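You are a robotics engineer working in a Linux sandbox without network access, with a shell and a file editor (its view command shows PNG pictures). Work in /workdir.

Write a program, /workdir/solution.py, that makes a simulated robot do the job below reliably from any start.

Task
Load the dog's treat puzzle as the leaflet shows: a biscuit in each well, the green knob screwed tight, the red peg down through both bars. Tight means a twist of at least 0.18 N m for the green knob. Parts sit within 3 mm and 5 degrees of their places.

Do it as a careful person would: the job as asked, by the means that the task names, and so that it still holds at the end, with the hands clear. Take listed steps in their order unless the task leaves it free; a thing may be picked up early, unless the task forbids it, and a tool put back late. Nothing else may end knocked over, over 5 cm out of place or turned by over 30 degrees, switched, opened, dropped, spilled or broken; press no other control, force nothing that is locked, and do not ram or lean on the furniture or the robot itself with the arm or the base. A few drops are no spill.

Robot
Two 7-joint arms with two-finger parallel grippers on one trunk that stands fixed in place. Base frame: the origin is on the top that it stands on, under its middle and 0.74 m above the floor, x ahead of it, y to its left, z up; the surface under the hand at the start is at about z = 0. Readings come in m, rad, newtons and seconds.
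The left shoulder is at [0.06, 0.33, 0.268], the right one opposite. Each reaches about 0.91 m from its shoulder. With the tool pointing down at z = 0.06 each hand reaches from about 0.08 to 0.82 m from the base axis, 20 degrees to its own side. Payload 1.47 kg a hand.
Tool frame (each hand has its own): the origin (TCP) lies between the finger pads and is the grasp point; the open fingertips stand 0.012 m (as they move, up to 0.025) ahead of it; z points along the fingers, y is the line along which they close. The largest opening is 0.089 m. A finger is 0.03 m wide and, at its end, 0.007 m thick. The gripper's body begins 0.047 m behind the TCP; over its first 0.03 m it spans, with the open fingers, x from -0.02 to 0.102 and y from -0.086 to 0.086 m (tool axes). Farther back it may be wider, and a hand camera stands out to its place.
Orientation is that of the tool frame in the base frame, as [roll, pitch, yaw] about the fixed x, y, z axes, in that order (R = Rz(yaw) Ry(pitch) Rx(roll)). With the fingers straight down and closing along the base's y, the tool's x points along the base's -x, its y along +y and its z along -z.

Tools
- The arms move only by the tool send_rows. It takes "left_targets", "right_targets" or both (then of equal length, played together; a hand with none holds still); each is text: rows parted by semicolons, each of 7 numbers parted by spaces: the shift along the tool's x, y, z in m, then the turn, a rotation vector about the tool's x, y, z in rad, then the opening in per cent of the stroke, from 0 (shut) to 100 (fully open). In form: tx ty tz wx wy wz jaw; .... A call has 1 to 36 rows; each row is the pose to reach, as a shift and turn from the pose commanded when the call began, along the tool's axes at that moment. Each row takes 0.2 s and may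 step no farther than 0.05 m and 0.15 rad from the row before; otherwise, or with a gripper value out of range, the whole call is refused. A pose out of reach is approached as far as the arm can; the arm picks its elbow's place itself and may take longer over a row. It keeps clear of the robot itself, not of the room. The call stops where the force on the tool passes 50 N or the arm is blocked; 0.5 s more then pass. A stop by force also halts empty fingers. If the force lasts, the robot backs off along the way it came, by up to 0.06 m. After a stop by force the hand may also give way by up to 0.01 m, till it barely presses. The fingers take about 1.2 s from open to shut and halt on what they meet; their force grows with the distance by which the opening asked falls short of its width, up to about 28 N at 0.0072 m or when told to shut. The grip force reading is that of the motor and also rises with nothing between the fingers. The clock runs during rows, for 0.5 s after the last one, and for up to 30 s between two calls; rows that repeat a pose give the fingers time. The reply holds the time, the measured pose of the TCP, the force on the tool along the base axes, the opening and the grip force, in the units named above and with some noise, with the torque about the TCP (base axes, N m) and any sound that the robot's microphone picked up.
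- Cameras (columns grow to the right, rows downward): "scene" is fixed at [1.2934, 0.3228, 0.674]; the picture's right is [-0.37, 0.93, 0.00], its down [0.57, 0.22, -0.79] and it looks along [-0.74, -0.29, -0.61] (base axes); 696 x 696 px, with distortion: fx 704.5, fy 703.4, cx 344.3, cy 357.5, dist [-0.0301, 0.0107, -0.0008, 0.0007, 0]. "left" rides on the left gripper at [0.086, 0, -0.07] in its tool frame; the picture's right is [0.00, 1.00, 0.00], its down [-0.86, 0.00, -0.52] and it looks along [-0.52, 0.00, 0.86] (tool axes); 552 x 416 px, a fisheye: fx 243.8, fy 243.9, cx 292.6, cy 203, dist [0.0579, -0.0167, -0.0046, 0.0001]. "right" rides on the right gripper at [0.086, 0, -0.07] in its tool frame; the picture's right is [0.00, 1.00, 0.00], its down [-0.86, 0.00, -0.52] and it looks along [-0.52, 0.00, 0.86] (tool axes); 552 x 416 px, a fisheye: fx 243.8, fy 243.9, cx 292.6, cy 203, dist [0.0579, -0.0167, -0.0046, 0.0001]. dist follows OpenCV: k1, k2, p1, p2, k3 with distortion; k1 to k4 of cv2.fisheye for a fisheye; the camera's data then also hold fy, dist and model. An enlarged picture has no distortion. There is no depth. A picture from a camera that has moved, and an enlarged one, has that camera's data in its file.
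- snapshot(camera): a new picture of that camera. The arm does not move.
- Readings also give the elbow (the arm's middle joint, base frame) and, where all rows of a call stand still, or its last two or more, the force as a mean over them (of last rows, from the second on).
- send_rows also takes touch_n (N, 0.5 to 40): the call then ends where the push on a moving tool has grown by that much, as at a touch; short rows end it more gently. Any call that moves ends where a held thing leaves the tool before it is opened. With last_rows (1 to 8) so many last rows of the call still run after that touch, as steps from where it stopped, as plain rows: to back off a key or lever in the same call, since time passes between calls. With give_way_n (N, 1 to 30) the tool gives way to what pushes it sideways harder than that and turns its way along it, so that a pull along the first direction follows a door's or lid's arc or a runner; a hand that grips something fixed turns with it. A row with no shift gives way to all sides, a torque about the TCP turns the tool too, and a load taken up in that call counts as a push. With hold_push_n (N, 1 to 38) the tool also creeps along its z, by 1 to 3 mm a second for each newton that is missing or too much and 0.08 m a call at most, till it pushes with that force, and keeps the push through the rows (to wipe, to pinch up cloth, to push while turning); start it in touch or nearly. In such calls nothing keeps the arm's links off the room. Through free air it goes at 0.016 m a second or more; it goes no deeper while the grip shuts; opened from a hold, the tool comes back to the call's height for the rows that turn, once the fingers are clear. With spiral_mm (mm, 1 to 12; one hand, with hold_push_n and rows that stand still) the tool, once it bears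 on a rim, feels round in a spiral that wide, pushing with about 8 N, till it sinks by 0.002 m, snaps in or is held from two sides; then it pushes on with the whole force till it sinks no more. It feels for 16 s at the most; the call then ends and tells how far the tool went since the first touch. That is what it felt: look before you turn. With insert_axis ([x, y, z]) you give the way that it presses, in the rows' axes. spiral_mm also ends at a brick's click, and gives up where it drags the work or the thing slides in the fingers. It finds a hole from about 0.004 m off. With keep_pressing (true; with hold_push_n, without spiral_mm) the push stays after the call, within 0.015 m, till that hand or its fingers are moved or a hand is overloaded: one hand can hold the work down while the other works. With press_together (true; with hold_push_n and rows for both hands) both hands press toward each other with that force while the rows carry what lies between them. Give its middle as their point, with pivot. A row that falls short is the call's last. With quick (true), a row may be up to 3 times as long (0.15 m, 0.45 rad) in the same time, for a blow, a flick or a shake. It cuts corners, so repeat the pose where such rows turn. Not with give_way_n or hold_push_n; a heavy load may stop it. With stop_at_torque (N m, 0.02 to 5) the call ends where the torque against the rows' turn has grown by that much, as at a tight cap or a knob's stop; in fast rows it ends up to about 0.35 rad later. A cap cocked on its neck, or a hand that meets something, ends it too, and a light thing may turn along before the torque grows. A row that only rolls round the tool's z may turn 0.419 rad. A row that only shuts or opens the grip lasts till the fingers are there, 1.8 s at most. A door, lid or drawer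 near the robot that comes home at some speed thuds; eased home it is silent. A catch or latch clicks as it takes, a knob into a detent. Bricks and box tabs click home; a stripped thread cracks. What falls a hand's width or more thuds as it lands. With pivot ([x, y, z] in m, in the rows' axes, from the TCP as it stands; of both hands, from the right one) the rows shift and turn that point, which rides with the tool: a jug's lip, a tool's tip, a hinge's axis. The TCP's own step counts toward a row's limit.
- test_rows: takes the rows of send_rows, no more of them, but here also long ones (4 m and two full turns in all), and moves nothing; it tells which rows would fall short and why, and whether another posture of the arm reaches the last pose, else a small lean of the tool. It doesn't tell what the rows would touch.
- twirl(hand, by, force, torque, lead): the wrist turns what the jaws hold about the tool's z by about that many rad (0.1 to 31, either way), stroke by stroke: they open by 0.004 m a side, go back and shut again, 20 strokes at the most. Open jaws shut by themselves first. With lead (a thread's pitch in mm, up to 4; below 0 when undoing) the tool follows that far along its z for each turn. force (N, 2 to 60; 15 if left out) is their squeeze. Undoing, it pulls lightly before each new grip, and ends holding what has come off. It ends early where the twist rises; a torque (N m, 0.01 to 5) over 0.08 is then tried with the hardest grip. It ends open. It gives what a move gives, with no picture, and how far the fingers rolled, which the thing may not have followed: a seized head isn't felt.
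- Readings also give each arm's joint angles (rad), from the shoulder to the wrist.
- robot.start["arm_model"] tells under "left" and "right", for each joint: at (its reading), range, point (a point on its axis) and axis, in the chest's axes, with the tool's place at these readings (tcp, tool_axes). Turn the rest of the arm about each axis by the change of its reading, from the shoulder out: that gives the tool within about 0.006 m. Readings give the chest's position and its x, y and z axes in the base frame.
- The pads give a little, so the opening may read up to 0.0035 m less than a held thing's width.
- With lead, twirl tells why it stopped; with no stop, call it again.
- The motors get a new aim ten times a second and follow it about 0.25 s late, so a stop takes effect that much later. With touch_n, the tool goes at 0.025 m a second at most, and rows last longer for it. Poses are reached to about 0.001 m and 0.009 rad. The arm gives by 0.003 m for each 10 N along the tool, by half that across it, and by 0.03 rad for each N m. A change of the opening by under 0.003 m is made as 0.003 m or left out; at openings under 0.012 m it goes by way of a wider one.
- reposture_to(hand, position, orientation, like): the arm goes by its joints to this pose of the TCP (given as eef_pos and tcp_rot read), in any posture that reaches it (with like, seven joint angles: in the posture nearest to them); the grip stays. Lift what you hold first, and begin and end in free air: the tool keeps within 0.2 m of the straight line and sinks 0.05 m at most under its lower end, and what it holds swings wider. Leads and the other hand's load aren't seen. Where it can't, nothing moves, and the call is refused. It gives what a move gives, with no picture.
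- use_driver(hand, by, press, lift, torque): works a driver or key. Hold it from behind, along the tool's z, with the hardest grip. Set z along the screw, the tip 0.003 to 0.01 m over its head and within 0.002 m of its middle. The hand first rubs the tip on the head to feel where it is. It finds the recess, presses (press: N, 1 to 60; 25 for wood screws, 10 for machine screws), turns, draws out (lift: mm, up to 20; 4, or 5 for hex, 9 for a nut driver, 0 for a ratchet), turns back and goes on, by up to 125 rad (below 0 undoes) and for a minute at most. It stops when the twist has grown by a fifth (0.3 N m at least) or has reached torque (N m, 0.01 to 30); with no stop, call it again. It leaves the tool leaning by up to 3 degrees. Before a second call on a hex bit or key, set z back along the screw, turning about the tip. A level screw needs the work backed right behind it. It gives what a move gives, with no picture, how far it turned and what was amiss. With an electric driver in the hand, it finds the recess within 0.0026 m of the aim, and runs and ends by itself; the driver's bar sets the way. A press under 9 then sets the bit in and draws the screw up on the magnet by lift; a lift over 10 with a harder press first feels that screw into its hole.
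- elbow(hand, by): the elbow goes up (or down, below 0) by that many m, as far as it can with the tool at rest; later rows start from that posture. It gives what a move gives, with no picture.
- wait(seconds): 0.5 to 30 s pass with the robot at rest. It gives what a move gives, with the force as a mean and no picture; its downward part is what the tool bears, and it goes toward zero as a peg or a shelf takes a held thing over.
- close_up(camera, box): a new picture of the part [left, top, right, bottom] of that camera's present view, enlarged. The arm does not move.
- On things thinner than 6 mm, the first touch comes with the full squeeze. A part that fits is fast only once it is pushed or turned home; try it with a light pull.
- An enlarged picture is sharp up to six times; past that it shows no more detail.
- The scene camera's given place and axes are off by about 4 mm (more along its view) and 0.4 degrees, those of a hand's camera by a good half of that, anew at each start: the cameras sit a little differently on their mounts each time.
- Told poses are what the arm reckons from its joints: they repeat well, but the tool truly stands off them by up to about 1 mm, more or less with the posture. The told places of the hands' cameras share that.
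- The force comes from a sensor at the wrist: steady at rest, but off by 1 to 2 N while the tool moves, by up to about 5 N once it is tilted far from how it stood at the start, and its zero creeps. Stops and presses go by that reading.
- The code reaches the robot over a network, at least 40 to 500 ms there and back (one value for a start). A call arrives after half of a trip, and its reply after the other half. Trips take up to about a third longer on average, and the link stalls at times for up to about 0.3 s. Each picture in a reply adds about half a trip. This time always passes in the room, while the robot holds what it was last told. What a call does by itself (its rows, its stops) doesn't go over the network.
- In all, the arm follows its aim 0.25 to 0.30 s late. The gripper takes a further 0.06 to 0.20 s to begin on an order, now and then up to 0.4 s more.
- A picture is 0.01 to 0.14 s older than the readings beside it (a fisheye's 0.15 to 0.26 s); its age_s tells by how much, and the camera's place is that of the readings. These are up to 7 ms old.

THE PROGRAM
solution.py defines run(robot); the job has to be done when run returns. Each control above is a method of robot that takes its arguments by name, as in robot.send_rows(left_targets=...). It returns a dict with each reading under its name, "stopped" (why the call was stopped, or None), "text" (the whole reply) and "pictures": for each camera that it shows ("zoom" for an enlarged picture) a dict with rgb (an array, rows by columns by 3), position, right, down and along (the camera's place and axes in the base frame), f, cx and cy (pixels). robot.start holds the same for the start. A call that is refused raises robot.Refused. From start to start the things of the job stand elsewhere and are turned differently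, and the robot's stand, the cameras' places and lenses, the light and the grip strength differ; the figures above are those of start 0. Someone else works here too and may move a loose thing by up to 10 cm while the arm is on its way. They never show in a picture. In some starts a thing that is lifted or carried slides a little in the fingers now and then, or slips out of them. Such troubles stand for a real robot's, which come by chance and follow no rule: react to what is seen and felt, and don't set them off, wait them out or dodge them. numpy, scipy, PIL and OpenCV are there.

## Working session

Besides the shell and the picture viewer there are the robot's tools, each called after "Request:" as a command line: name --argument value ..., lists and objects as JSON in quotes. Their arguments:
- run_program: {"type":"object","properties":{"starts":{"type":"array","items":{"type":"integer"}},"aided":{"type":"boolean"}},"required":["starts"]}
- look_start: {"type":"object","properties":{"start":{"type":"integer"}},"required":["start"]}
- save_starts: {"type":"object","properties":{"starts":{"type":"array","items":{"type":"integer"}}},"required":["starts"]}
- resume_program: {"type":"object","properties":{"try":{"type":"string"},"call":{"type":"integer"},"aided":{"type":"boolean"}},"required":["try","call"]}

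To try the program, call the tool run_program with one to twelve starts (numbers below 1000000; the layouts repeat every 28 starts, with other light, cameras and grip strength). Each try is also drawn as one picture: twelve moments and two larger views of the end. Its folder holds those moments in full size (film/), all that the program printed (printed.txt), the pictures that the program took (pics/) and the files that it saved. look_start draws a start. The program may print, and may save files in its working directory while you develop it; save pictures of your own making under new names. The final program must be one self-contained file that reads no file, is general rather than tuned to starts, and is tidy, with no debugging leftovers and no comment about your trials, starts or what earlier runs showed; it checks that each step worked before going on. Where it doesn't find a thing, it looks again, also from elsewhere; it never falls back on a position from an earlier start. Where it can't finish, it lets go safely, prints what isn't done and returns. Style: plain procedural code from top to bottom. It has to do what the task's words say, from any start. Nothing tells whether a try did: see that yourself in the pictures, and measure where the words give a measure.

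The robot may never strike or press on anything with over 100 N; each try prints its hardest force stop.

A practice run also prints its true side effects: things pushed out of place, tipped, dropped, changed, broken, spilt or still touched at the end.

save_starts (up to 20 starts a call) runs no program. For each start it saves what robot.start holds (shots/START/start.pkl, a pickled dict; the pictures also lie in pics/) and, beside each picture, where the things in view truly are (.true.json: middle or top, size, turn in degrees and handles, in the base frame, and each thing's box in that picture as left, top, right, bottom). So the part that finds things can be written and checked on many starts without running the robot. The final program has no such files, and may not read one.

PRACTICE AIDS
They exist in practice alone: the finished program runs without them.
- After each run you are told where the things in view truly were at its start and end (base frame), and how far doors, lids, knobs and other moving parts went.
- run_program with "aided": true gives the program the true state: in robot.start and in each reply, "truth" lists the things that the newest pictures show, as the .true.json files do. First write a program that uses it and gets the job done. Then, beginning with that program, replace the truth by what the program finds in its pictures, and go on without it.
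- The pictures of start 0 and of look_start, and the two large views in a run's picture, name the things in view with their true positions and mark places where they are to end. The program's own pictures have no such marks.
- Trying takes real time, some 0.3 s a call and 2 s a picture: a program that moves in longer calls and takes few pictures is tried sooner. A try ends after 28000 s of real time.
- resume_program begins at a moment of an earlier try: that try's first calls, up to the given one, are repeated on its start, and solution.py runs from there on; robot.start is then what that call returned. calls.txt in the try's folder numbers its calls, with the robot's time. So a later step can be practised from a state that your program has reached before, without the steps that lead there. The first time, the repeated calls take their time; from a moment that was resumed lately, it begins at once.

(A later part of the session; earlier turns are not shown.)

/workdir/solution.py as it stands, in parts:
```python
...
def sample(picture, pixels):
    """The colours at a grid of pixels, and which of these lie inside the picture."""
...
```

Request:
run_program --starts '[526779,469814,321653,690787,952101,453600,696947,662481,931761,490929]' --aided false

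```text
start 526779: the simulator could not run this start; take another

start 469814: the program ran to its end; ended at 667 s after 353 calls; force stops 0; side effects: none; picture: runs/038_start469814/film.png
truly, at the start (base frame, m): treat puzzle base middle [0.587, -0.009, 0.042], turned -178.0 degrees; blue bar middle [0.855, 0.065, 0.024], turned 180.0 degrees; yellow bar middle [0.855, -0.025, 0.02], turned 180.0 degrees; dog biscuit middle [0.37, 0.08, 0.013], turned 180.0 degrees; dog biscuit middle [0.246, -0.125, 0.007], turned 7.0 degrees; dog biscuit middle [0.123, 0.029, 0.007], turned 6.0 degrees; dog biscuit middle [0.37, 0.02, 0.013], turned 180.0 degrees; red peg middle [0.269, -0.056, 0.039], turned 122.0 degrees; green knob middle [0.345, -0.04, 0.019], turned 180.0 degrees; coffee maker water tank middle [0.552, -0.49, 0.277], turned 90.0 degrees; treat puzzle leaflet middle [0.632, -0.264, 0.133], turned 179.0 degrees; coffee maker brew button middle [0.625, -0.46, 0.372], slid to -0.0 (shut 0.0, open 0.003); capsule coffee maker cord middle [0.44, -0.543, 0.189]; biscuit board middle [0.31, 0.02, 0.014], turned 180.0 degrees; capsule coffee maker middle [0.65, -0.49, 0.285], turned 90.0 degrees; coffee maker lid middle [0.721, -0.49, 0.399], turned to -0.0 degrees (shut 0.0, open 85.0)
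truly, at the end (base frame, m): treat puzzle base middle [0.587, -0.009, 0.042], turned -178.0 degrees; blue bar middle [0.587, -0.009, 0.048], turned -178.0 degrees; yellow bar middle [0.587, -0.009, 0.064], turned -178.0 degrees; dog biscuit middle [0.665, -0.006, 0.03], turned -178.0 degrees; dog biscuit middle [0.664, -0.007, 0.05], turned 3.0 degrees; dog biscuit middle [0.509, -0.012, 0.05], turned 3.0 degrees; dog biscuit middle [0.509, -0.012, 0.03], turned -178.0 degrees; red peg middle [0.541, -0.011, 0.059], turned 125.0 degrees; green knob middle [0.587, -0.009, 0.082], turned 163.0 degrees; treat puzzle leaflet middle [0.632, -0.264, 0.133], turned 179.0 degrees; biscuit board middle [0.31, 0.02, 0.014], turned 180.0 degrees; bar board middle [0.855, 0.02, 0.007], turned 180.0 degrees; capsule coffee maker cord middle [0.44, -0.543, 0.189]
truly, parts that move: coffee maker brew button slides from 0 (shut) to 3 (open) mm: -0 at the start, -0 to -0 on the way, -0 at the end; coffee maker lid turns from 0 (shut) to 85 (open) degrees: -0 at the start, -0 to -0 on the way, -0 at the end
The puzzle is loaded.

start 321653: the program ran to its end; ended at 765 s after 414 calls; force stops 0; side effects: none; picture: runs/038_start321653/film.png
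truly, at the start (base frame, m): treat puzzle base middle [0.57, 0.02, 0.042], turned 180.0 degrees; blue bar middle [0.844, 0.064, 0.024], turned -172.0 degrees; yellow bar middle [0.835, -0.064, 0.019], turned -10.0 degrees; dog biscuit middle [0.37, 0.08, 0.013], turned 180.0 degrees; dog biscuit middle [0.345, -0.234, 0.007], turned -89.0 degrees; dog biscuit middle [0.132, 0.026, 0.007], turned 23.0 degrees; dog biscuit middle [0.247, 0.075, 0.013], turned -8.0 degrees; red peg middle [0.26, -0.035, 0.039], turned 180.0 degrees; green knob middle [0.31, -0.045, 0.019], turned 138.0 degrees; coffee maker water tank middle [0.552, -0.49, 0.277], turned 90.0 degrees; coffee maker brew button middle [0.625, -0.46, 0.372], slid to -0.0 (shut 0.0, open 0.003); treat puzzle leaflet middle [0.693, -0.266, 0.133], turned -180.0 degrees; capsule coffee maker cord middle [0.44, -0.543, 0.189]; capsule coffee maker socket switch middle [0.398, -0.554, 0.309], turned to 9.0 degrees (shut -9.0, open 9.0); biscuit board middle [0.31, 0.02, 0.014], turned 180.0 degrees; capsule coffee maker plug middle [0.406, -0.58, 0.275], turned 90.0 degrees
truly, at the end (base frame, m): treat puzzle base middle [0.57, 0.02, 0.042], turned 180.0 degrees; blue bar middle [0.57, 0.02, 0.048], turned 180.0 degrees; yellow bar middle [0.57, 0.02, 0.064], turned -180.0 degrees; dog biscuit middle [0.492, 0.022, 0.03], turned 179.0 degrees; dog biscuit middle [0.647, 0.021, 0.05], turned 58.0 degrees; dog biscuit middle [0.492, 0.021, 0.05], turned 21.0 degrees; dog biscuit middle [0.648, 0.02, 0.03], turned -11.0 degrees; red peg middle [0.523, 0.02, 0.059], turned 180.0 degrees; green knob middle [0.57, 0.02, 0.082], turned 124.0 degrees; capsule coffee maker socket switch middle [0.398, -0.554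, 0.309], turned to 9.0 degrees (shut -9.0, open 9.0); biscuit board middle [0.31, 0.02, 0.014], turned 180.0 degrees; capsule coffee maker plug middle [0.406, -0.58, 0.275], turned 90.0 degrees; treat puzzle leaflet middle [0.693, -0.266, 0.133], turned -180.0 degrees; bar board middle [0.85, 0.02, 0.007], turned -172.0 degrees; capsule coffee maker cord middle [0.44, -0.543, 0.189]
truly, parts that move: coffee maker brew button slides from 0 (shut) to 3 (open) mm: -0 at the start, -0 to -0 on the way, -0 at the end; capsule coffee maker socket switch turns from -9 (shut) to 9 (open) degrees: 9 at the start, 9 to 9 on the way, 9 at the end
Trouble: the arm does not reach its goal
The puzzle is loaded.

start 690787: the program ran to its end; ended at 1359 s after 566 calls; force stops 0; side effects: none; picture: runs/038_start690787/film.png
truly, at the start (base frame, m): treat puzzle base middle [0.57, 0.02, 0.042], turned 180.0 degrees; blue bar middle [0.84, 0.068, 0.024], turned -178.0 degrees; yellow bar middle [0.833, -0.063, 0.018], turned 156.0 degrees; dog biscuit middle [0.239, 0.031, 0.013], turned -20.0 degrees; dog biscuit middle [0.133, 0.115, 0.007], turned 73.0 degrees; dog biscuit middle [0.301, -0.127, 0.007], turned -131.0 degrees; dog biscuit middle [0.37, 0.02, 0.013], turned 180.0 degrees; red peg middle [0.281, -0.003, 0.014], turned 31.0 degrees; green knob middle [0.29, -0.062, 0.019], turned -147.0 degrees; treat puzzle leaflet middle [0.564, -0.265, 0.133], turned 179.0 degrees; coffee maker water tank middle [0.552, -0.49, 0.277], turned 90.0 degrees; biscuit board middle [0.31, 0.02, 0.014], turned 180.0 degrees; capsule coffee maker cord middle [0.44, -0.543, 0.189]; capsule coffee maker middle [0.65, -0.49, 0.285], turned 90.0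 degrees; coffee maker lid middle [0.721, -0.49, 0.399], turned to -0.0 degrees (shut 0.0, open 85.0)
truly, at the end (base frame, m): treat puzzle base middle [0.57, 0.02, 0.042], turned 180.0 degrees; blue bar middle [0.57, 0.02, 0.048], turned 180.0 degrees; yellow bar middle [0.569, 0.021, 0.064], turned 180.0 degrees; dog biscuit middle [0.647, 0.02, 0.03], turned -20.0 degrees; dog biscuit middle [0.492, 0.022, 0.05], turned 111.0 degrees; dog biscuit middle [0.648, 0.02, 0.05], turned -132.0 degrees; dog biscuit middle [0.491, 0.021, 0.03], turned 178.0 degrees; red peg middle [0.523, 0.021, 0.059], turned 29.0 degrees; green knob middle [0.57, 0.02, 0.082], turned -106.0 degrees; biscuit board middle [0.31, 0.02, 0.014], turned 180.0 degrees; treat puzzle leaflet middle [0.564, -0.265, 0.133], turned 179.0 degrees; bar board middle [0.842, 0.023, 0.007], turned -178.0 degrees; capsule coffee maker cord middle [0.44, -0.543, 0.189]
truly, parts that move: coffee maker lid turns from 0 (shut) to 85 (open) degrees: -0 at the start, -0 to -0 on the way, -0 at the end
Trouble: the bars are not in line with the base
Trouble: the bars are not in line with the base
The puzzle is loaded.

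start 952101: the program ran to its end; ended at 978 s after 494 calls; force stops 0; side effects: none; picture: runs/038_start952101/film.png
truly, at the start (base frame, m): treat puzzle base middle [0.57, 0.02, 0.042], turned 180.0 degrees; blue bar middle [0.844, 0.064, 0.024], turned -172.0 degrees; yellow bar middle [0.835, -0.064, 0.019], turned -10.0 degrees; dog biscuit middle [0.37, 0.08, 0.013], turned 180.0 degrees; dog biscuit middle [0.345, -0.234, 0.007], turned -89.0 degrees; dog biscuit middle [0.132, 0.026, 0.007], turned 23.0 degrees; dog biscuit middle [0.247, 0.075, 0.013], turned -8.0 degrees; red peg middle [0.26, -0.035, 0.039], turned 180.0 degrees; green knob middle [0.31, -0.045, 0.019], turned 138.0 degrees; biscuit board middle [0.31, 0.02, 0.014], turned 180.0 degrees; coffee maker water tank middle [0.552, -0.49, 0.277], turned 90.0 degrees; treat puzzle leaflet middle [0.693, -0.266, 0.133], turned -180.0 degrees; coffee maker brew button middle [0.625, -0.46, 0.372], slid to -0.0 (shut 0.0, open 0.003); capsule coffee maker cord middle [0.44, -0.543, 0.189]; capsule coffee maker socket switch middle [0.398, -0.554, 0.309], turned to 9.0 degrees (shut -9.0, open 9.0); capsule coffee maker middle [0.65, -0.49, 0.285], turned 90.0 degrees
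truly, at the end (base frame, m): treat puzzle base middle [0.57, 0.02, 0.042], turned -180.0 degrees; blue bar middle [0.571, 0.019, 0.048], turned -180.0 degrees; yellow bar middle [0.57, 0.02, 0.064], turned -180.0 degrees; dog biscuit middle [0.647, 0.02, 0.03], turned 180.0 degrees; dog biscuit middle [0.648, 0.02, 0.05], turned -90.0 degrees; dog biscuit middle [0.492, 0.019, 0.05], turned 21.0 degrees; dog biscuit middle [0.492, 0.02, 0.03], turned -9.0 degrees; red peg middle [0.524, 0.019, 0.059], turned -172.0 degrees; green knob middle [0.57, 0.02, 0.082], turned 121.0 degrees; capsule coffee maker socket switch middle [0.398, -0.554, 0.309], turned to 9.0 degrees (shut -9.0, open 9.0); biscuit board middle [0.31, 0.02, 0.014], turned 180.0 degrees; capsule coffee maker plug middle [0.406, -0.58, 0.275], turned 90.0 degrees; treat puzzle leaflet middle [0.693, -0.266, 0.133], turned -180.0 degrees; bar board middle [0.85, 0.02, 0.007], turned -172.0 degrees; capsule coffee maker cord middle [0.44, -0.543, 0.189]
truly, parts that move: coffee maker brew button slides from 0 (shut) to 3 (open) mm: -0 at the start, -0 to -0 on the way, -0 at the end; capsule coffee maker socket switch turns from -9 (shut) to 9 (open) degrees: 9 at the start, 9 to 9 on the way, 9 at the end
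Trouble: the fingers miss the biscuit
Trouble: the arm stopped: stopped in row 6 (left hand): the held thing left the tool; the commanded pose is now the measured one
Trouble: the arm stopped: stopped in row 5 (left hand): the held thing left the tool; the commanded pose is now the measured one
The puzzle is loaded.

start 453600: the program ran to its end; ended at 752 s after 374 calls; force stops 0; side effects: none; picture: runs/038_start453600/film.png
truly, at the start (base frame, m): treat puzzle base middle [0.582, 0.007, 0.042], turned 176.0 degrees; blue bar middle [0.855, 0.065, 0.024], turned 180.0 degrees; yellow bar middle [0.834, -0.063, 0.018], turned 148.0 degrees; dog biscuit middle [0.279, -0.176, 0.007], turned -161.0 degrees; dog biscuit middle [0.17, 0.071, 0.007], turned 119.0 degrees; dog biscuit middle [0.24, 0.005, 0.013], turned -149.0 degrees; dog biscuit middle [0.277, 0.062, 0.013], turned -180.0 degrees; red peg middle [0.292, -0.033, 0.014], turned 166.0 degrees; green knob middle [0.34, -0.052, 0.019], turned -165.0 degrees; biscuit board middle [0.31, 0.02, 0.014], turned 180.0 degrees; treat puzzle leaflet middle [0.538, -0.249, 0.133], turned 180.0 degrees; coffee maker water tank middle [0.552, -0.49, 0.277], turned 90.0 degrees; capsule coffee maker socket switch middle [0.398, -0.554, 0.309], turned to 9.0 degrees (shut -9.0, open 9.0); capsule coffee maker cord middle [0.44, -0.543, 0.189]
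truly, at the end (base frame, m): treat puzzle base middle [0.582, 0.007, 0.042], turned 176.0 degrees; blue bar middle [0.582, 0.007, 0.048], turned 176.0 degrees; yellow bar middle [0.582, 0.007, 0.064], turned 176.0 degrees; dog biscuit middle [0.66, 0.002, 0.05], turned -175.0 degrees; dog biscuit middle [0.505, 0.012, 0.05], turned 114.0 degrees; dog biscuit middle [0.504, 0.012, 0.03], turned -94.0 degrees; dog biscuit middle [0.659, 0.002, 0.03], turned 176.0 degrees; red peg middle [0.536, 0.01, 0.059], turned -19.0 degrees; green knob middle [0.582, 0.007, 0.082], turned 175.0 degrees; treat puzzle leaflet middle [0.538, -0.249, 0.133], turned 180.0 degrees; capsule coffee maker socket switch middle [0.398, -0.554, 0.309], turned to 9.0 degrees (shut -9.0, open 9.0); biscuit board middle [0.31, 0.02, 0.014], turned 180.0 degrees; capsule coffee maker plug middle [0.406, -0.58, 0.275], turned 90.0 degrees; bar board middle [0.855, 0.02, 0.007], turned 180.0 degrees; capsule coffee maker cord middle [0.44, -0.543, 0.189]
truly, parts that move: capsule coffee maker socket switch turns from -9 (shut) to 9 (open) degrees: 9 at the start, 9 to 9 on the way, 9 at the end
The puzzle is loaded.

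start 696947: the program ran to its end; ended at 713 s after 368 calls; force stops 0; side effects: none; picture: runs/038_start696947/film.png
truly, at the start (base frame, m): treat puzzle base middle [0.57, 0.02, 0.042], turned 180.0 degrees; blue bar middle [0.84, 0.068, 0.024], turned -178.0 degrees; yellow bar middle [0.833, -0.063, 0.018], turned 156.0 degrees; dog biscuit middle [0.239, 0.031, 0.013], turned -20.0 degrees; dog biscuit middle [0.133, 0.115, 0.007], turned 73.0 degrees; dog biscuit middle [0.301, -0.127, 0.007], turned -131.0 degrees; dog biscuit middle [0.37, 0.02, 0.013], turned 180.0 degrees; red peg middle [0.281, -0.003, 0.014], turned 31.0 degrees; green knob middle [0.29, -0.062, 0.019], turned -147.0 degrees; biscuit board middle [0.31, 0.02, 0.014], turned 180.0 degrees; treat puzzle leaflet middle [0.564, -0.265, 0.133], turned 179.0 degrees; coffee maker water tank middle [0.552, -0.49, 0.277], turned 90.0 degrees; capsule coffee maker socket switch middle [0.398, -0.554, 0.309], turned to 9.0 degrees (shut -9.0, open 9.0); coffee maker brew button middle [0.625, -0.46, 0.372], slid to -0.0 (shut 0.0, open 0.003); capsule coffee maker cord middle [0.44, -0.543, 0.189]; capsule coffee maker plug middle [0.406, -0.58, 0.275], turned 90.0 degrees
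truly, at the end (base frame, m): treat puzzle base middle [0.57, 0.02, 0.042], turned 180.0 degrees; blue bar middle [0.57, 0.02, 0.048], turned 180.0 degrees; yellow bar middle [0.57, 0.02, 0.064], turned -180.0 degrees; dog biscuit middle [0.647, 0.02, 0.03], turned -20.0 degrees; dog biscuit middle [0.491, 0.021, 0.05], turned 112.0 degrees; dog biscuit middle [0.647, 0.019, 0.05], turned -132.0 degrees; dog biscuit middle [0.491, 0.02, 0.03], turned -180.0 degrees; red peg middle [0.524, 0.02, 0.059], turned 18.0 degrees; green knob middle [0.57, 0.02, 0.082], turned -109.0 degrees; capsule coffee maker socket switch middle [0.398, -0.554, 0.309], turned to 9.0 degrees (shut -9.0, open 9.0); biscuit board middle [0.31, 0.02, 0.014], turned 180.0 degrees; treat puzzle leaflet middle [0.564, -0.265, 0.133], turned 179.0 degrees; capsule coffee maker plug middle [0.406, -0.58, 0.275], turned 90.0 degrees; bar board middle [0.842, 0.023, 0.007], turned -178.0 degrees; capsule coffee maker cord middle [0.44, -0.543, 0.189]
truly, parts that move: capsule coffee maker socket switch turns from -9 (shut) to 9 (open) degrees: 9 at the start, 9 to 9 on the way, 9 at the end; coffee maker brew button slides from 0 (shut) to 3 (open) mm: -0 at the start, -0 to -0 on the way, -0 at the end
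The puzzle is loaded.

start 662481: the program ran to its end; ended at 782 s after 350 calls; force stops 0; side effects: none; picture: runs/038_start662481/film.png
truly, at the start (base frame, m): treat puzzle base middle [0.581, 0.008, 0.042], turned 176.0 degrees; blue bar middle [0.855, 0.065, 0.024], turned 180.0 degrees; yellow bar middle [0.855, -0.025, 0.02], turned 180.0 degrees; dog biscuit middle [0.16, -0.092, 0.007], turned -95.0 degrees; dog biscuit middle [0.146, 0.074, 0.007], turned -124.0 degrees; dog biscuit middle [0.24, -0.122, 0.007], turned -175.0 degrees; dog biscuit middle [0.37, 0.02, 0.013], turned 180.0 degrees; red peg middle [0.286, 0.022, 0.014], turned 170.0 degrees; green knob middle [0.355, -0.033, 0.019], turned 73.0 degrees; treat puzzle leaflet middle [0.54, -0.269, 0.133], turned -179.0 degrees; biscuit board middle [0.31, 0.02, 0.014], turned 180.0 degrees; coffee maker water tank middle [0.552, -0.49, 0.277], turned 90.0 degrees; coffee maker brew button middle [0.625, -0.46, 0.372], slid to -0.0 (shut 0.0, open 0.003); capsule coffee maker cord middle [0.44, -0.543, 0.189]; capsule coffee maker middle [0.65, -0.49, 0.285], turned 90.0 degrees; coffee maker lid middle [0.721, -0.49, 0.399], turned to -0.0 degrees (shut 0.0, open 85.0)
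truly, at the end (base frame, m): treat puzzle base middle [0.581, 0.008, 0.042], turned 176.0 degrees; blue bar middle [0.581, 0.007, 0.048], turned 176.0 degrees; yellow bar middle [0.58, 0.007, 0.064], turned 176.0 degrees; dog biscuit middle [0.504, 0.013, 0.05], turned -96.0 degrees; dog biscuit middle [0.659, 0.001, 0.05], turned -73.0 degrees; dog biscuit middle [0.502, 0.012, 0.03], turned -172.0 degrees; dog biscuit middle [0.658, 0.003, 0.03], turned 156.0 degrees; red peg middle [0.535, 0.01, 0.059], turned 18.0 degrees; green knob middle [0.581, 0.008, 0.082], turned 54.0 degrees; capsule coffee maker socket switch middle [0.398, -0.554, 0.309], turned to 9.0 degrees (shut -9.0, open 9.0); treat puzzle leaflet middle [0.54, -0.269, 0.133], turned -179.0 degrees; biscuit board middle [0.31, 0.02, 0.014], turned 180.0 degrees; capsule coffee maker plug middle [0.406, -0.58, 0.275], turned 90.0 degrees; bar board middle [0.855, 0.02, 0.007], turned 180.0 degrees; capsule coffee maker cord middle [0.44, -0.543, 0.189]
truly, parts that move: coffee maker brew button slides from 0 (shut) to 3 (open) mm: -0 at the start, -0 to -0 on the way, -0 at the end; coffee maker lid turns from 0 (shut) to 85 (open) degrees: -0 at the start, -0 to -0 on the way, -0 at the end; capsule coffee maker socket switch turns from -9 (shut) to 9 (open) degrees: 9 at the start, 9 to 9 on the way, 9 at the end
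The puzzle is loaded.

start 931761: the program ran to its end; ended at 833 s after 408 calls; force stops 0; side effects: none; picture: runs/038_start931761/film.png
truly, at the start (base frame, m): treat puzzle base middle [0.576, 0.003, 0.042], turned 179.0 degrees; blue bar middle [0.86, 0.069, 0.024], turned 178.0 degrees; yellow bar middle [0.857, -0.021, 0.02], turned 178.0 degrees; dog biscuit middle [0.657, 0.151, 0.007], turned 157.0 degrees; dog biscuit middle [0.174, 0.004, 0.007], turned -59.0 degrees; dog biscuit middle [0.117, -0.004, 0.007], turned 108.0 degrees; dog biscuit middle [0.26, 0.049, 0.013], turned -66.0 degrees; red peg middle [0.302, -0.046, 0.014], turned -57.0 degrees; green knob middle [0.359, -0.031, 0.019], turned -45.0 degrees; treat puzzle leaflet middle [0.597, -0.246, 0.133], turned -178.0 degrees; biscuit board middle [0.31, 0.02, 0.014], turned 180.0 degrees; coffee maker water tank middle [0.552, -0.49, 0.277], turned 90.0 degrees; capsule coffee maker middle [0.65, -0.49, 0.285], turned 90.0 degrees; capsule coffee maker cord middle [0.44, -0.543, 0.189]
truly, at the end (base frame, m): treat puzzle base middle [0.576, 0.003, 0.042], turned 179.0 degrees; blue bar middle [0.576, 0.003, 0.048], turned 178.0 degrees; yellow bar middle [0.576, 0.003, 0.064], turned 179.0 degrees; dog biscuit middle [0.498, 0.006, 0.03], turned 160.0 degrees; dog biscuit middle [0.654, 0.001, 0.05], turned -63.0 degrees; dog biscuit middle [0.498, 0.005, 0.05], turned 67.0 degrees; dog biscuit middle [0.653, 0.001, 0.03], turned -58.0 degrees; red peg middle [0.53, 0.004, 0.059], turned -179.0 degrees; green knob middle [0.576, 0.003, 0.082], turned -63.0 degrees; treat puzzle leaflet middle [0.597, -0.246, 0.133], turned -178.0 degrees; biscuit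 board middle [0.31, 0.02, 0.014], turned 180.0 degrees; bar board middle [0.859, 0.024, 0.007], turned 178.0 degrees; capsule coffee maker cord middle [0.44, -0.543, 0.189]
Trouble: the arm stopped: stopped in row 14 (left hand): the held thing left the tool; the commanded pose is now the measured one
The puzzle is loaded.

start 490929: the program ran to its end; ended at 773 s after 404 calls; force stops 0; side effects: none; picture: runs/038_start490929/film.png
truly, at the start (base frame, m): treat puzzle base middle [0.576, 0.003, 0.042], turned 179.0 degrees; blue bar middle [0.86, 0.069, 0.024], turned 178.0 degrees; yellow bar middle [0.857, -0.021, 0.02], turned 178.0 degrees; dog biscuit middle [0.657, 0.151, 0.007], turned 157.0 degrees; dog biscuit middle [0.174, 0.004, 0.007], turned -59.0 degrees; dog biscuit middle [0.117, -0.004, 0.007], turned 108.0 degrees; dog biscuit middle [0.26, 0.049, 0.013], turned -66.0 degrees; red peg middle [0.302, -0.046, 0.014], turned -57.0 degrees; green knob middle [0.359, -0.031, 0.019], turned -45.0 degrees; treat puzzle leaflet middle [0.597, -0.246, 0.133], turned -178.0 degrees; biscuit board middle [0.31, 0.02, 0.014], turned 180.0 degrees; coffee maker water tank middle [0.552, -0.49, 0.277], turned 90.0 degrees; coffee maker brew button middle [0.625, -0.46, 0.372], slid to -0.0 (shut 0.0, open 0.003); capsule coffee maker cord middle [0.44, -0.543, 0.189]; capsule coffee maker plug middle [0.406, -0.58, 0.275], turned 90.0 degrees
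truly, at the end (base frame, m): treat puzzle base middle [0.576, 0.003, 0.042], turned 179.0 degrees; blue bar middle [0.576, 0.003, 0.048], turned 179.0 degrees; yellow bar middle [0.576, 0.003, 0.064], turned 179.0 degrees; dog biscuit middle [0.498, 0.006, 0.03], turned 157.0 degrees; dog biscuit middle [0.654, 0.0, 0.05], turned -63.0 degrees; dog biscuit middle [0.498, 0.005, 0.05], turned 109.0 degrees; dog biscuit middle [0.653, 0.001, 0.03], turned -69.0 degrees; red peg middle [0.53, 0.005, 0.059], turned 20.0 degrees; green knob middle [0.576, 0.003, 0.082], turned -59.0 degrees; treat puzzle leaflet middle [0.597, -0.246, 0.133], turned -178.0 degrees; biscuit board middle [0.31, 0.02, 0.014], turned 180.0 degrees; capsule coffee maker plug middle [0.406, -0.58, 0.275], turned 90.0 degrees; bar board middle [0.859, 0.024, 0.007], turned 178.0 degrees; capsule coffee maker cord middle [0.44, -0.543, 0.189]
truly, parts that move: coffee maker brew button slides from 0 (shut) to 3 (open) mm: -0 at the start, -0 to -0 on the way, -0 at the end
Trouble: the arm stopped: stopped in row 5 (left hand): the held thing left the tool; the commanded pose is now the measured one
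The puzzle is loaded.
```

```bash
cd /workdir; cmp solution.py w/final_v1.py && echo same; ls runs/038_start690787; grep -n "twirl" runs/038_start690787/calls.txt | cut -c1-260; cat > w/chk.py <<'EOF'
import numpy as np
E={469814:((.587,-.009,-178),[(.587,-.009),(.587,-.009),(.665,-.006),(.664,-.007),(.509,-.012),(.509,-.012),(.541,-.011),(.587,-.009)]),
321653:((.57,.02,180),[(.57,.02),(.57,.02),(.492,.022),(.647,.021),(.492,.021),(.648,.02),(.523,.02),(.57,.02)]),
690787:((.57,.02,180),[(.57,.02),(.569,.021),(.647,.02),(.492,.022),(.648,.02),(.491,.021),(.523,.021),(.57,.02)]),
952101:((.57,.02,180),[(.571,.019),(.57,.02),(.647,.02),(.648,.02),(.492,.019),(.492,.02),(.524,.019),(.57,.02)]),
453600:((.582,.007,176),[(.582,.007),(.582,.007),(.66,.002),(.505,.012),(.504,.012),(.659,.002),(.536,.01),(.582,.007)]),
696947:((.57,.02,180),[(.57,.02),(.57,.02),(.647,.02),(.491,.021),(.647,.019),(.491,.02),(.524,.02),(.57,.02)]),
662481:((.581,.008,176),[(.581,.007),(.58,.007),(.504,.013),(.659,.001),(.502,.012),(.658,.003),(.535,.01),(.581,.008)]),
931761:((.576,.003,179),[(.576,.003),(.576,.003),(.498,.006),(.654,.001),(.498,.005),(.653,.001),(.53,.004),(.576,.003)]),
490929:((.576,.003,179),[(.576,.003),(.576,.003),(.498,.006),(.654,0),(.498,.005),(.653,.001),(.53,.005),(.576,.003)])}
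for s,((x,y,a),P) in E.items():
    u=np.array([np.cos(np.radians(a)),np.sin(np.radians(a))]); 
    print(s,'worst mm %.1f'%max(1000*min(np.linalg.norm(np.subtract(p,(x,y))-d*u) for d in(0,.046,.078,-.078)) for p in P),end='; ')
EOF
python3 w/chk.py; python3 -c "
import random; r=random.Random(); s=r.sample(range(1000,1000000),3); print(s,[x%28 for x in s])"
```

```text
same
calls.txt
film
film.png
pics
printed.txt
solution.py
296:296 647.6 s twirl
297:297 712.9 s twirl
298:298 738.9 s twirl
343:343 837.6 s twirl
378:378 913.6 s twirl
413:413 1006.1 s twirl
458:458 1104.0 s twirl
493:493 1198.1 s twirl
469814 worst mm 1.2; 321653 worst mm 2.0; 690787 worst mm 2.0; 952101 worst mm 1.4; 453600 worst mm 0.9; 696947 worst mm 1.4; 662481 worst mm 1.9; 931761 worst mm 1.6; 490929 worst mm 1.6; [375507, 144722, 720614] [27, 18, 6]
```

View /workdir/runs/038_start952101/film.png

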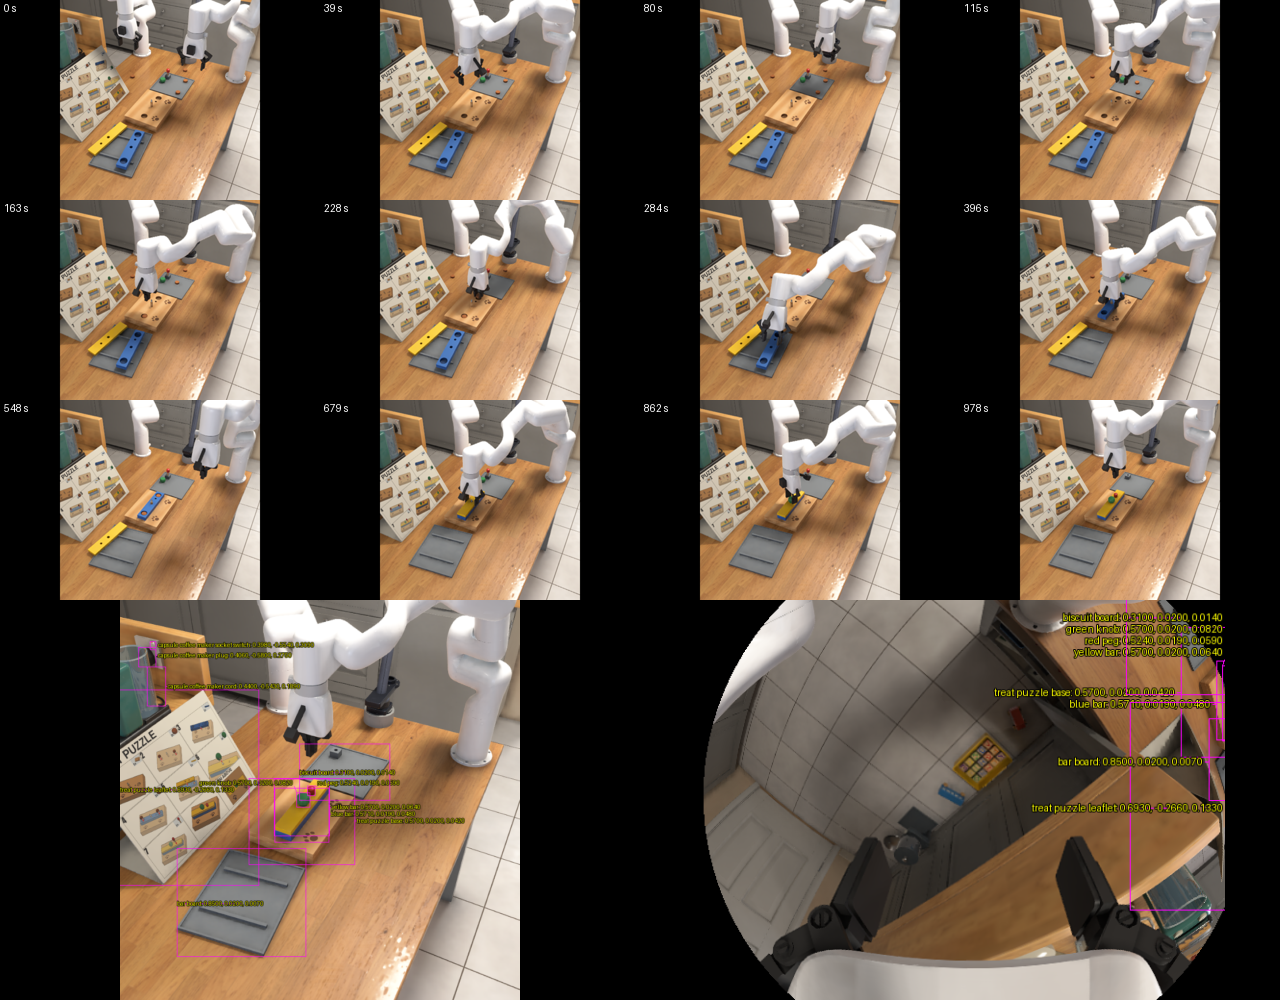

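Request:
run_program --starts '[375507,144722,720614]' --aided false

```text
start 375507: the program ran to its end; ended at 786 s after 442 calls; force stops 0; side effects: none; picture: runs/039_start375507/film.png
truly, at the start (base frame, m): treat puzzle base middle [0.57, 0.02, 0.042], turned 180.0 degrees; blue bar middle [0.84, 0.068, 0.024], turned -178.0 degrees; yellow bar middle [0.833, -0.063, 0.018], turned 156.0 degrees; dog biscuit middle [0.239, 0.031, 0.013], turned -20.0 degrees; dog biscuit middle [0.133, 0.115, 0.007], turned 73.0 degrees; dog biscuit middle [0.301, -0.127, 0.007], turned -131.0 degrees; dog biscuit middle [0.37, 0.02, 0.013], turned 180.0 degrees; red peg middle [0.281, -0.003, 0.014], turned 31.0 degrees; green knob middle [0.29, -0.062, 0.019], turned -147.0 degrees; treat puzzle leaflet middle [0.564, -0.265, 0.133], turned 179.0 degrees; biscuit board middle [0.31, 0.02, 0.014], turned 180.0 degrees; coffee maker water tank middle [0.552, -0.49, 0.277], turned 90.0 degrees; capsule coffee maker cord middle [0.44, -0.543, 0.189]; capsule coffee maker middle [0.65, -0.49, 0.285], turned 90.0 degrees
truly, at the end (base frame, m): treat puzzle base middle [0.57, 0.02, 0.042], turned 180.0 degrees; blue bar middle [0.57, 0.021, 0.048], turned 180.0 degrees; yellow bar middle [0.57, 0.02, 0.064], turned -180.0 degrees; dog biscuit middle [0.648, 0.021, 0.03], turned -22.0 degrees; dog biscuit middle [0.491, 0.021, 0.05], turned 111.0 degrees; dog biscuit middle [0.647, 0.021, 0.05], turned 166.0 degrees; dog biscuit middle [0.492, 0.021, 0.03], turned 180.0 degrees; red peg middle [0.524, 0.021, 0.059], turned 24.0 degrees; green knob middle [0.57, 0.02, 0.082], turned -109.0 degrees; biscuit board middle [0.31, 0.02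, 0.014], turned 180.0 degrees; treat puzzle leaflet middle [0.564, -0.265, 0.133], turned 179.0 degrees; bar board middle [0.842, 0.023, 0.007], turned -178.0 degrees; capsule coffee maker cord middle [0.44, -0.543, 0.189]
Trouble: the fingers miss the biscuit
Trouble: the arm stopped: stopped in row 5 (left hand): the held thing left the tool; the commanded pose is now the measured one
The puzzle is loaded.

start 144722: the program ran to its end; ended at 923 s after 464 calls; force stops 0; side effects: none; picture: runs/039_start144722/film.png
truly, at the start (base frame, m): treat puzzle base middle [0.577, 0.012, 0.042], turned -179.0 degrees; blue bar middle [0.841, 0.052, 0.024], turned -179.0 degrees; yellow bar middle [0.842, -0.038, 0.02], turned -179.0 degrees; dog biscuit middle [0.355, -0.125, 0.007], turned -95.0 degrees; dog biscuit middle [0.163, -0.087, 0.007], turned 18.0 degrees; dog biscuit middle [0.159, 0.007, 0.007], turned 129.0 degrees; dog biscuit middle [0.37, 0.02, 0.013], turned 180.0 degrees; red peg middle [0.293, -0.018, 0.014], turned -119.0 degrees; green knob middle [0.346, -0.024, 0.019], turned 93.0 degrees; coffee maker water tank middle [0.552, -0.49, 0.277], turned 90.0 degrees; treat puzzle leaflet middle [0.623, -0.244, 0.133], turned -177.0 degrees; coffee maker brew button middle [0.625, -0.46, 0.372], slid to -0.0 (shut 0.0, open 0.003); capsule coffee maker socket switch middle [0.398, -0.554, 0.309], turned to 9.0 degrees (shut -9.0, open 9.0); capsule coffee maker cord middle [0.44, -0.543, 0.189]; biscuit board middle [0.31, 0.02, 0.014], turned 180.0 degrees; capsule coffee maker plug middle [0.406, -0.58, 0.275], turned 90.0 degrees
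truly, at the end (base frame, m): treat puzzle base middle [0.577, 0.012, 0.042], turned -179.0 degrees; blue bar middle [0.577, 0.012, 0.048], turned -179.0 degrees; yellow bar middle [0.577, 0.012, 0.064], turned -179.0 degrees; dog biscuit middle [0.499, 0.011, 0.03], turned -101.0 degrees; dog biscuit middle [0.657, 0.013, 0.05], turned 21.0 degrees; dog biscuit middle [0.501, 0.011, 0.05], turned 131.0 degrees; dog biscuit middle [0.654, 0.014, 0.03], turned 152.0 degrees; red peg middle [0.531, 0.011, 0.059], turned 76.0 degrees; green knob middle [0.577, 0.012, 0.082], turned 79.0 degrees; treat puzzle leaflet middle [0.623, -0.244, 0.133], turned -177.0 degrees; capsule coffee maker socket switch middle [0.398, -0.554, 0.309], turned to 9.0 degrees (shut -9.0, open 9.0); biscuit board middle [0.31, 0.02, 0.014], turned 180.0 degrees; capsule coffee maker plug middle [0.406, -0.58, 0.275], turned 90.0 degrees; bar board middle [0.842, 0.007, 0.007], turned -179.0 degrees; capsule coffee maker cord middle [0.44, -0.543, 0.189]
truly, parts that move: coffee maker brew button slides from 0 (shut) to 3 (open) mm: -0 at the start, -0 to -0 on the way, -0 at the end; capsule coffee maker socket switch turns from -9 (shut) to 9 (open) degrees: 9 at the start, 9 to 9 on the way, 9 at the end
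Trouble: the bars are not in line with the base
The puzzle is loaded.

start 720614: the program ran to its end; ended at 765 s after 388 calls; force stops 0; side effects: none; picture: runs/039_start720614/film.png
truly, at the start (base frame, m): treat puzzle base middle [0.58, -0.01, 0.042], turned 177.0 degrees; blue bar middle [0.839, 0.079, 0.024], turned -3.0 degrees; yellow bar middle [0.858, -0.024, 0.02], turned -179.0 degrees; dog biscuit middle [0.229, 0.001, 0.013], turned 178.0 degrees; dog biscuit middle [0.31, 0.08, 0.013], turned 180.0 degrees; dog biscuit middle [0.287, -0.104, 0.007], turned 17.0 degrees; dog biscuit middle [0.37, 0.02, 0.013], turned 180.0 degrees; red peg middle [0.277, 0.022, 0.014], turned 51.0 degrees; green knob middle [0.312, -0.041, 0.019], turned 72.0 degrees; biscuit board middle [0.31, 0.02, 0.014], turned 180.0 degrees; treat puzzle leaflet middle [0.589, -0.245, 0.133], turned 175.0 degrees; coffee maker water tank middle [0.552, -0.49, 0.277], turned 90.0 degrees; capsule coffee maker socket switch middle [0.398, -0.554, 0.309], turned to 9.0 degrees (shut -9.0, open 9.0)
truly, at the end (base frame, m): treat puzzle base middle [0.58, -0.01, 0.042], turned 177.0 degrees; blue bar middle [0.58, -0.01, 0.048], turned 177.0 degrees; yellow bar middle [0.58, -0.01, 0.064], turned 177.0 degrees; dog biscuit middle [0.503, -0.006, 0.05], turned -94.0 degrees; dog biscuit middle [0.657, -0.015, 0.03], turned 176.0 degrees; dog biscuit middle [0.659, -0.014, 0.05], turned 107.0 degrees; dog biscuit middle [0.502, -0.005, 0.03], turned 176.0 degrees; red peg middle [0.534, -0.008, 0.059], turned 75.0 degrees; green knob middle [0.58, -0.01, 0.082], turned 65.0 degrees; treat puzzle leaflet middle [0.589, -0.245, 0.133],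 turned 175.0 degrees; capsule coffee maker socket switch middle [0.398, -0.554, 0.309], turned to 9.0 degrees (shut -9.0, open 9.0); biscuit board middle [0.31, 0.02, 0.014], turned 180.0 degrees; capsule coffee maker plug middle [0.406, -0.58, 0.275], turned 90.0 degrees; bar board middle [0.857, 0.021, 0.007], turned -179.0 degrees; capsule coffee maker cord middle [0.44, -0.543, 0.189]
truly, parts that move: capsule coffee maker socket switch turns from -9 (shut) to 9 (open) degrees: 9 at the start, 9 to 9 on the way, 9 at the end
The puzzle is loaded.
```

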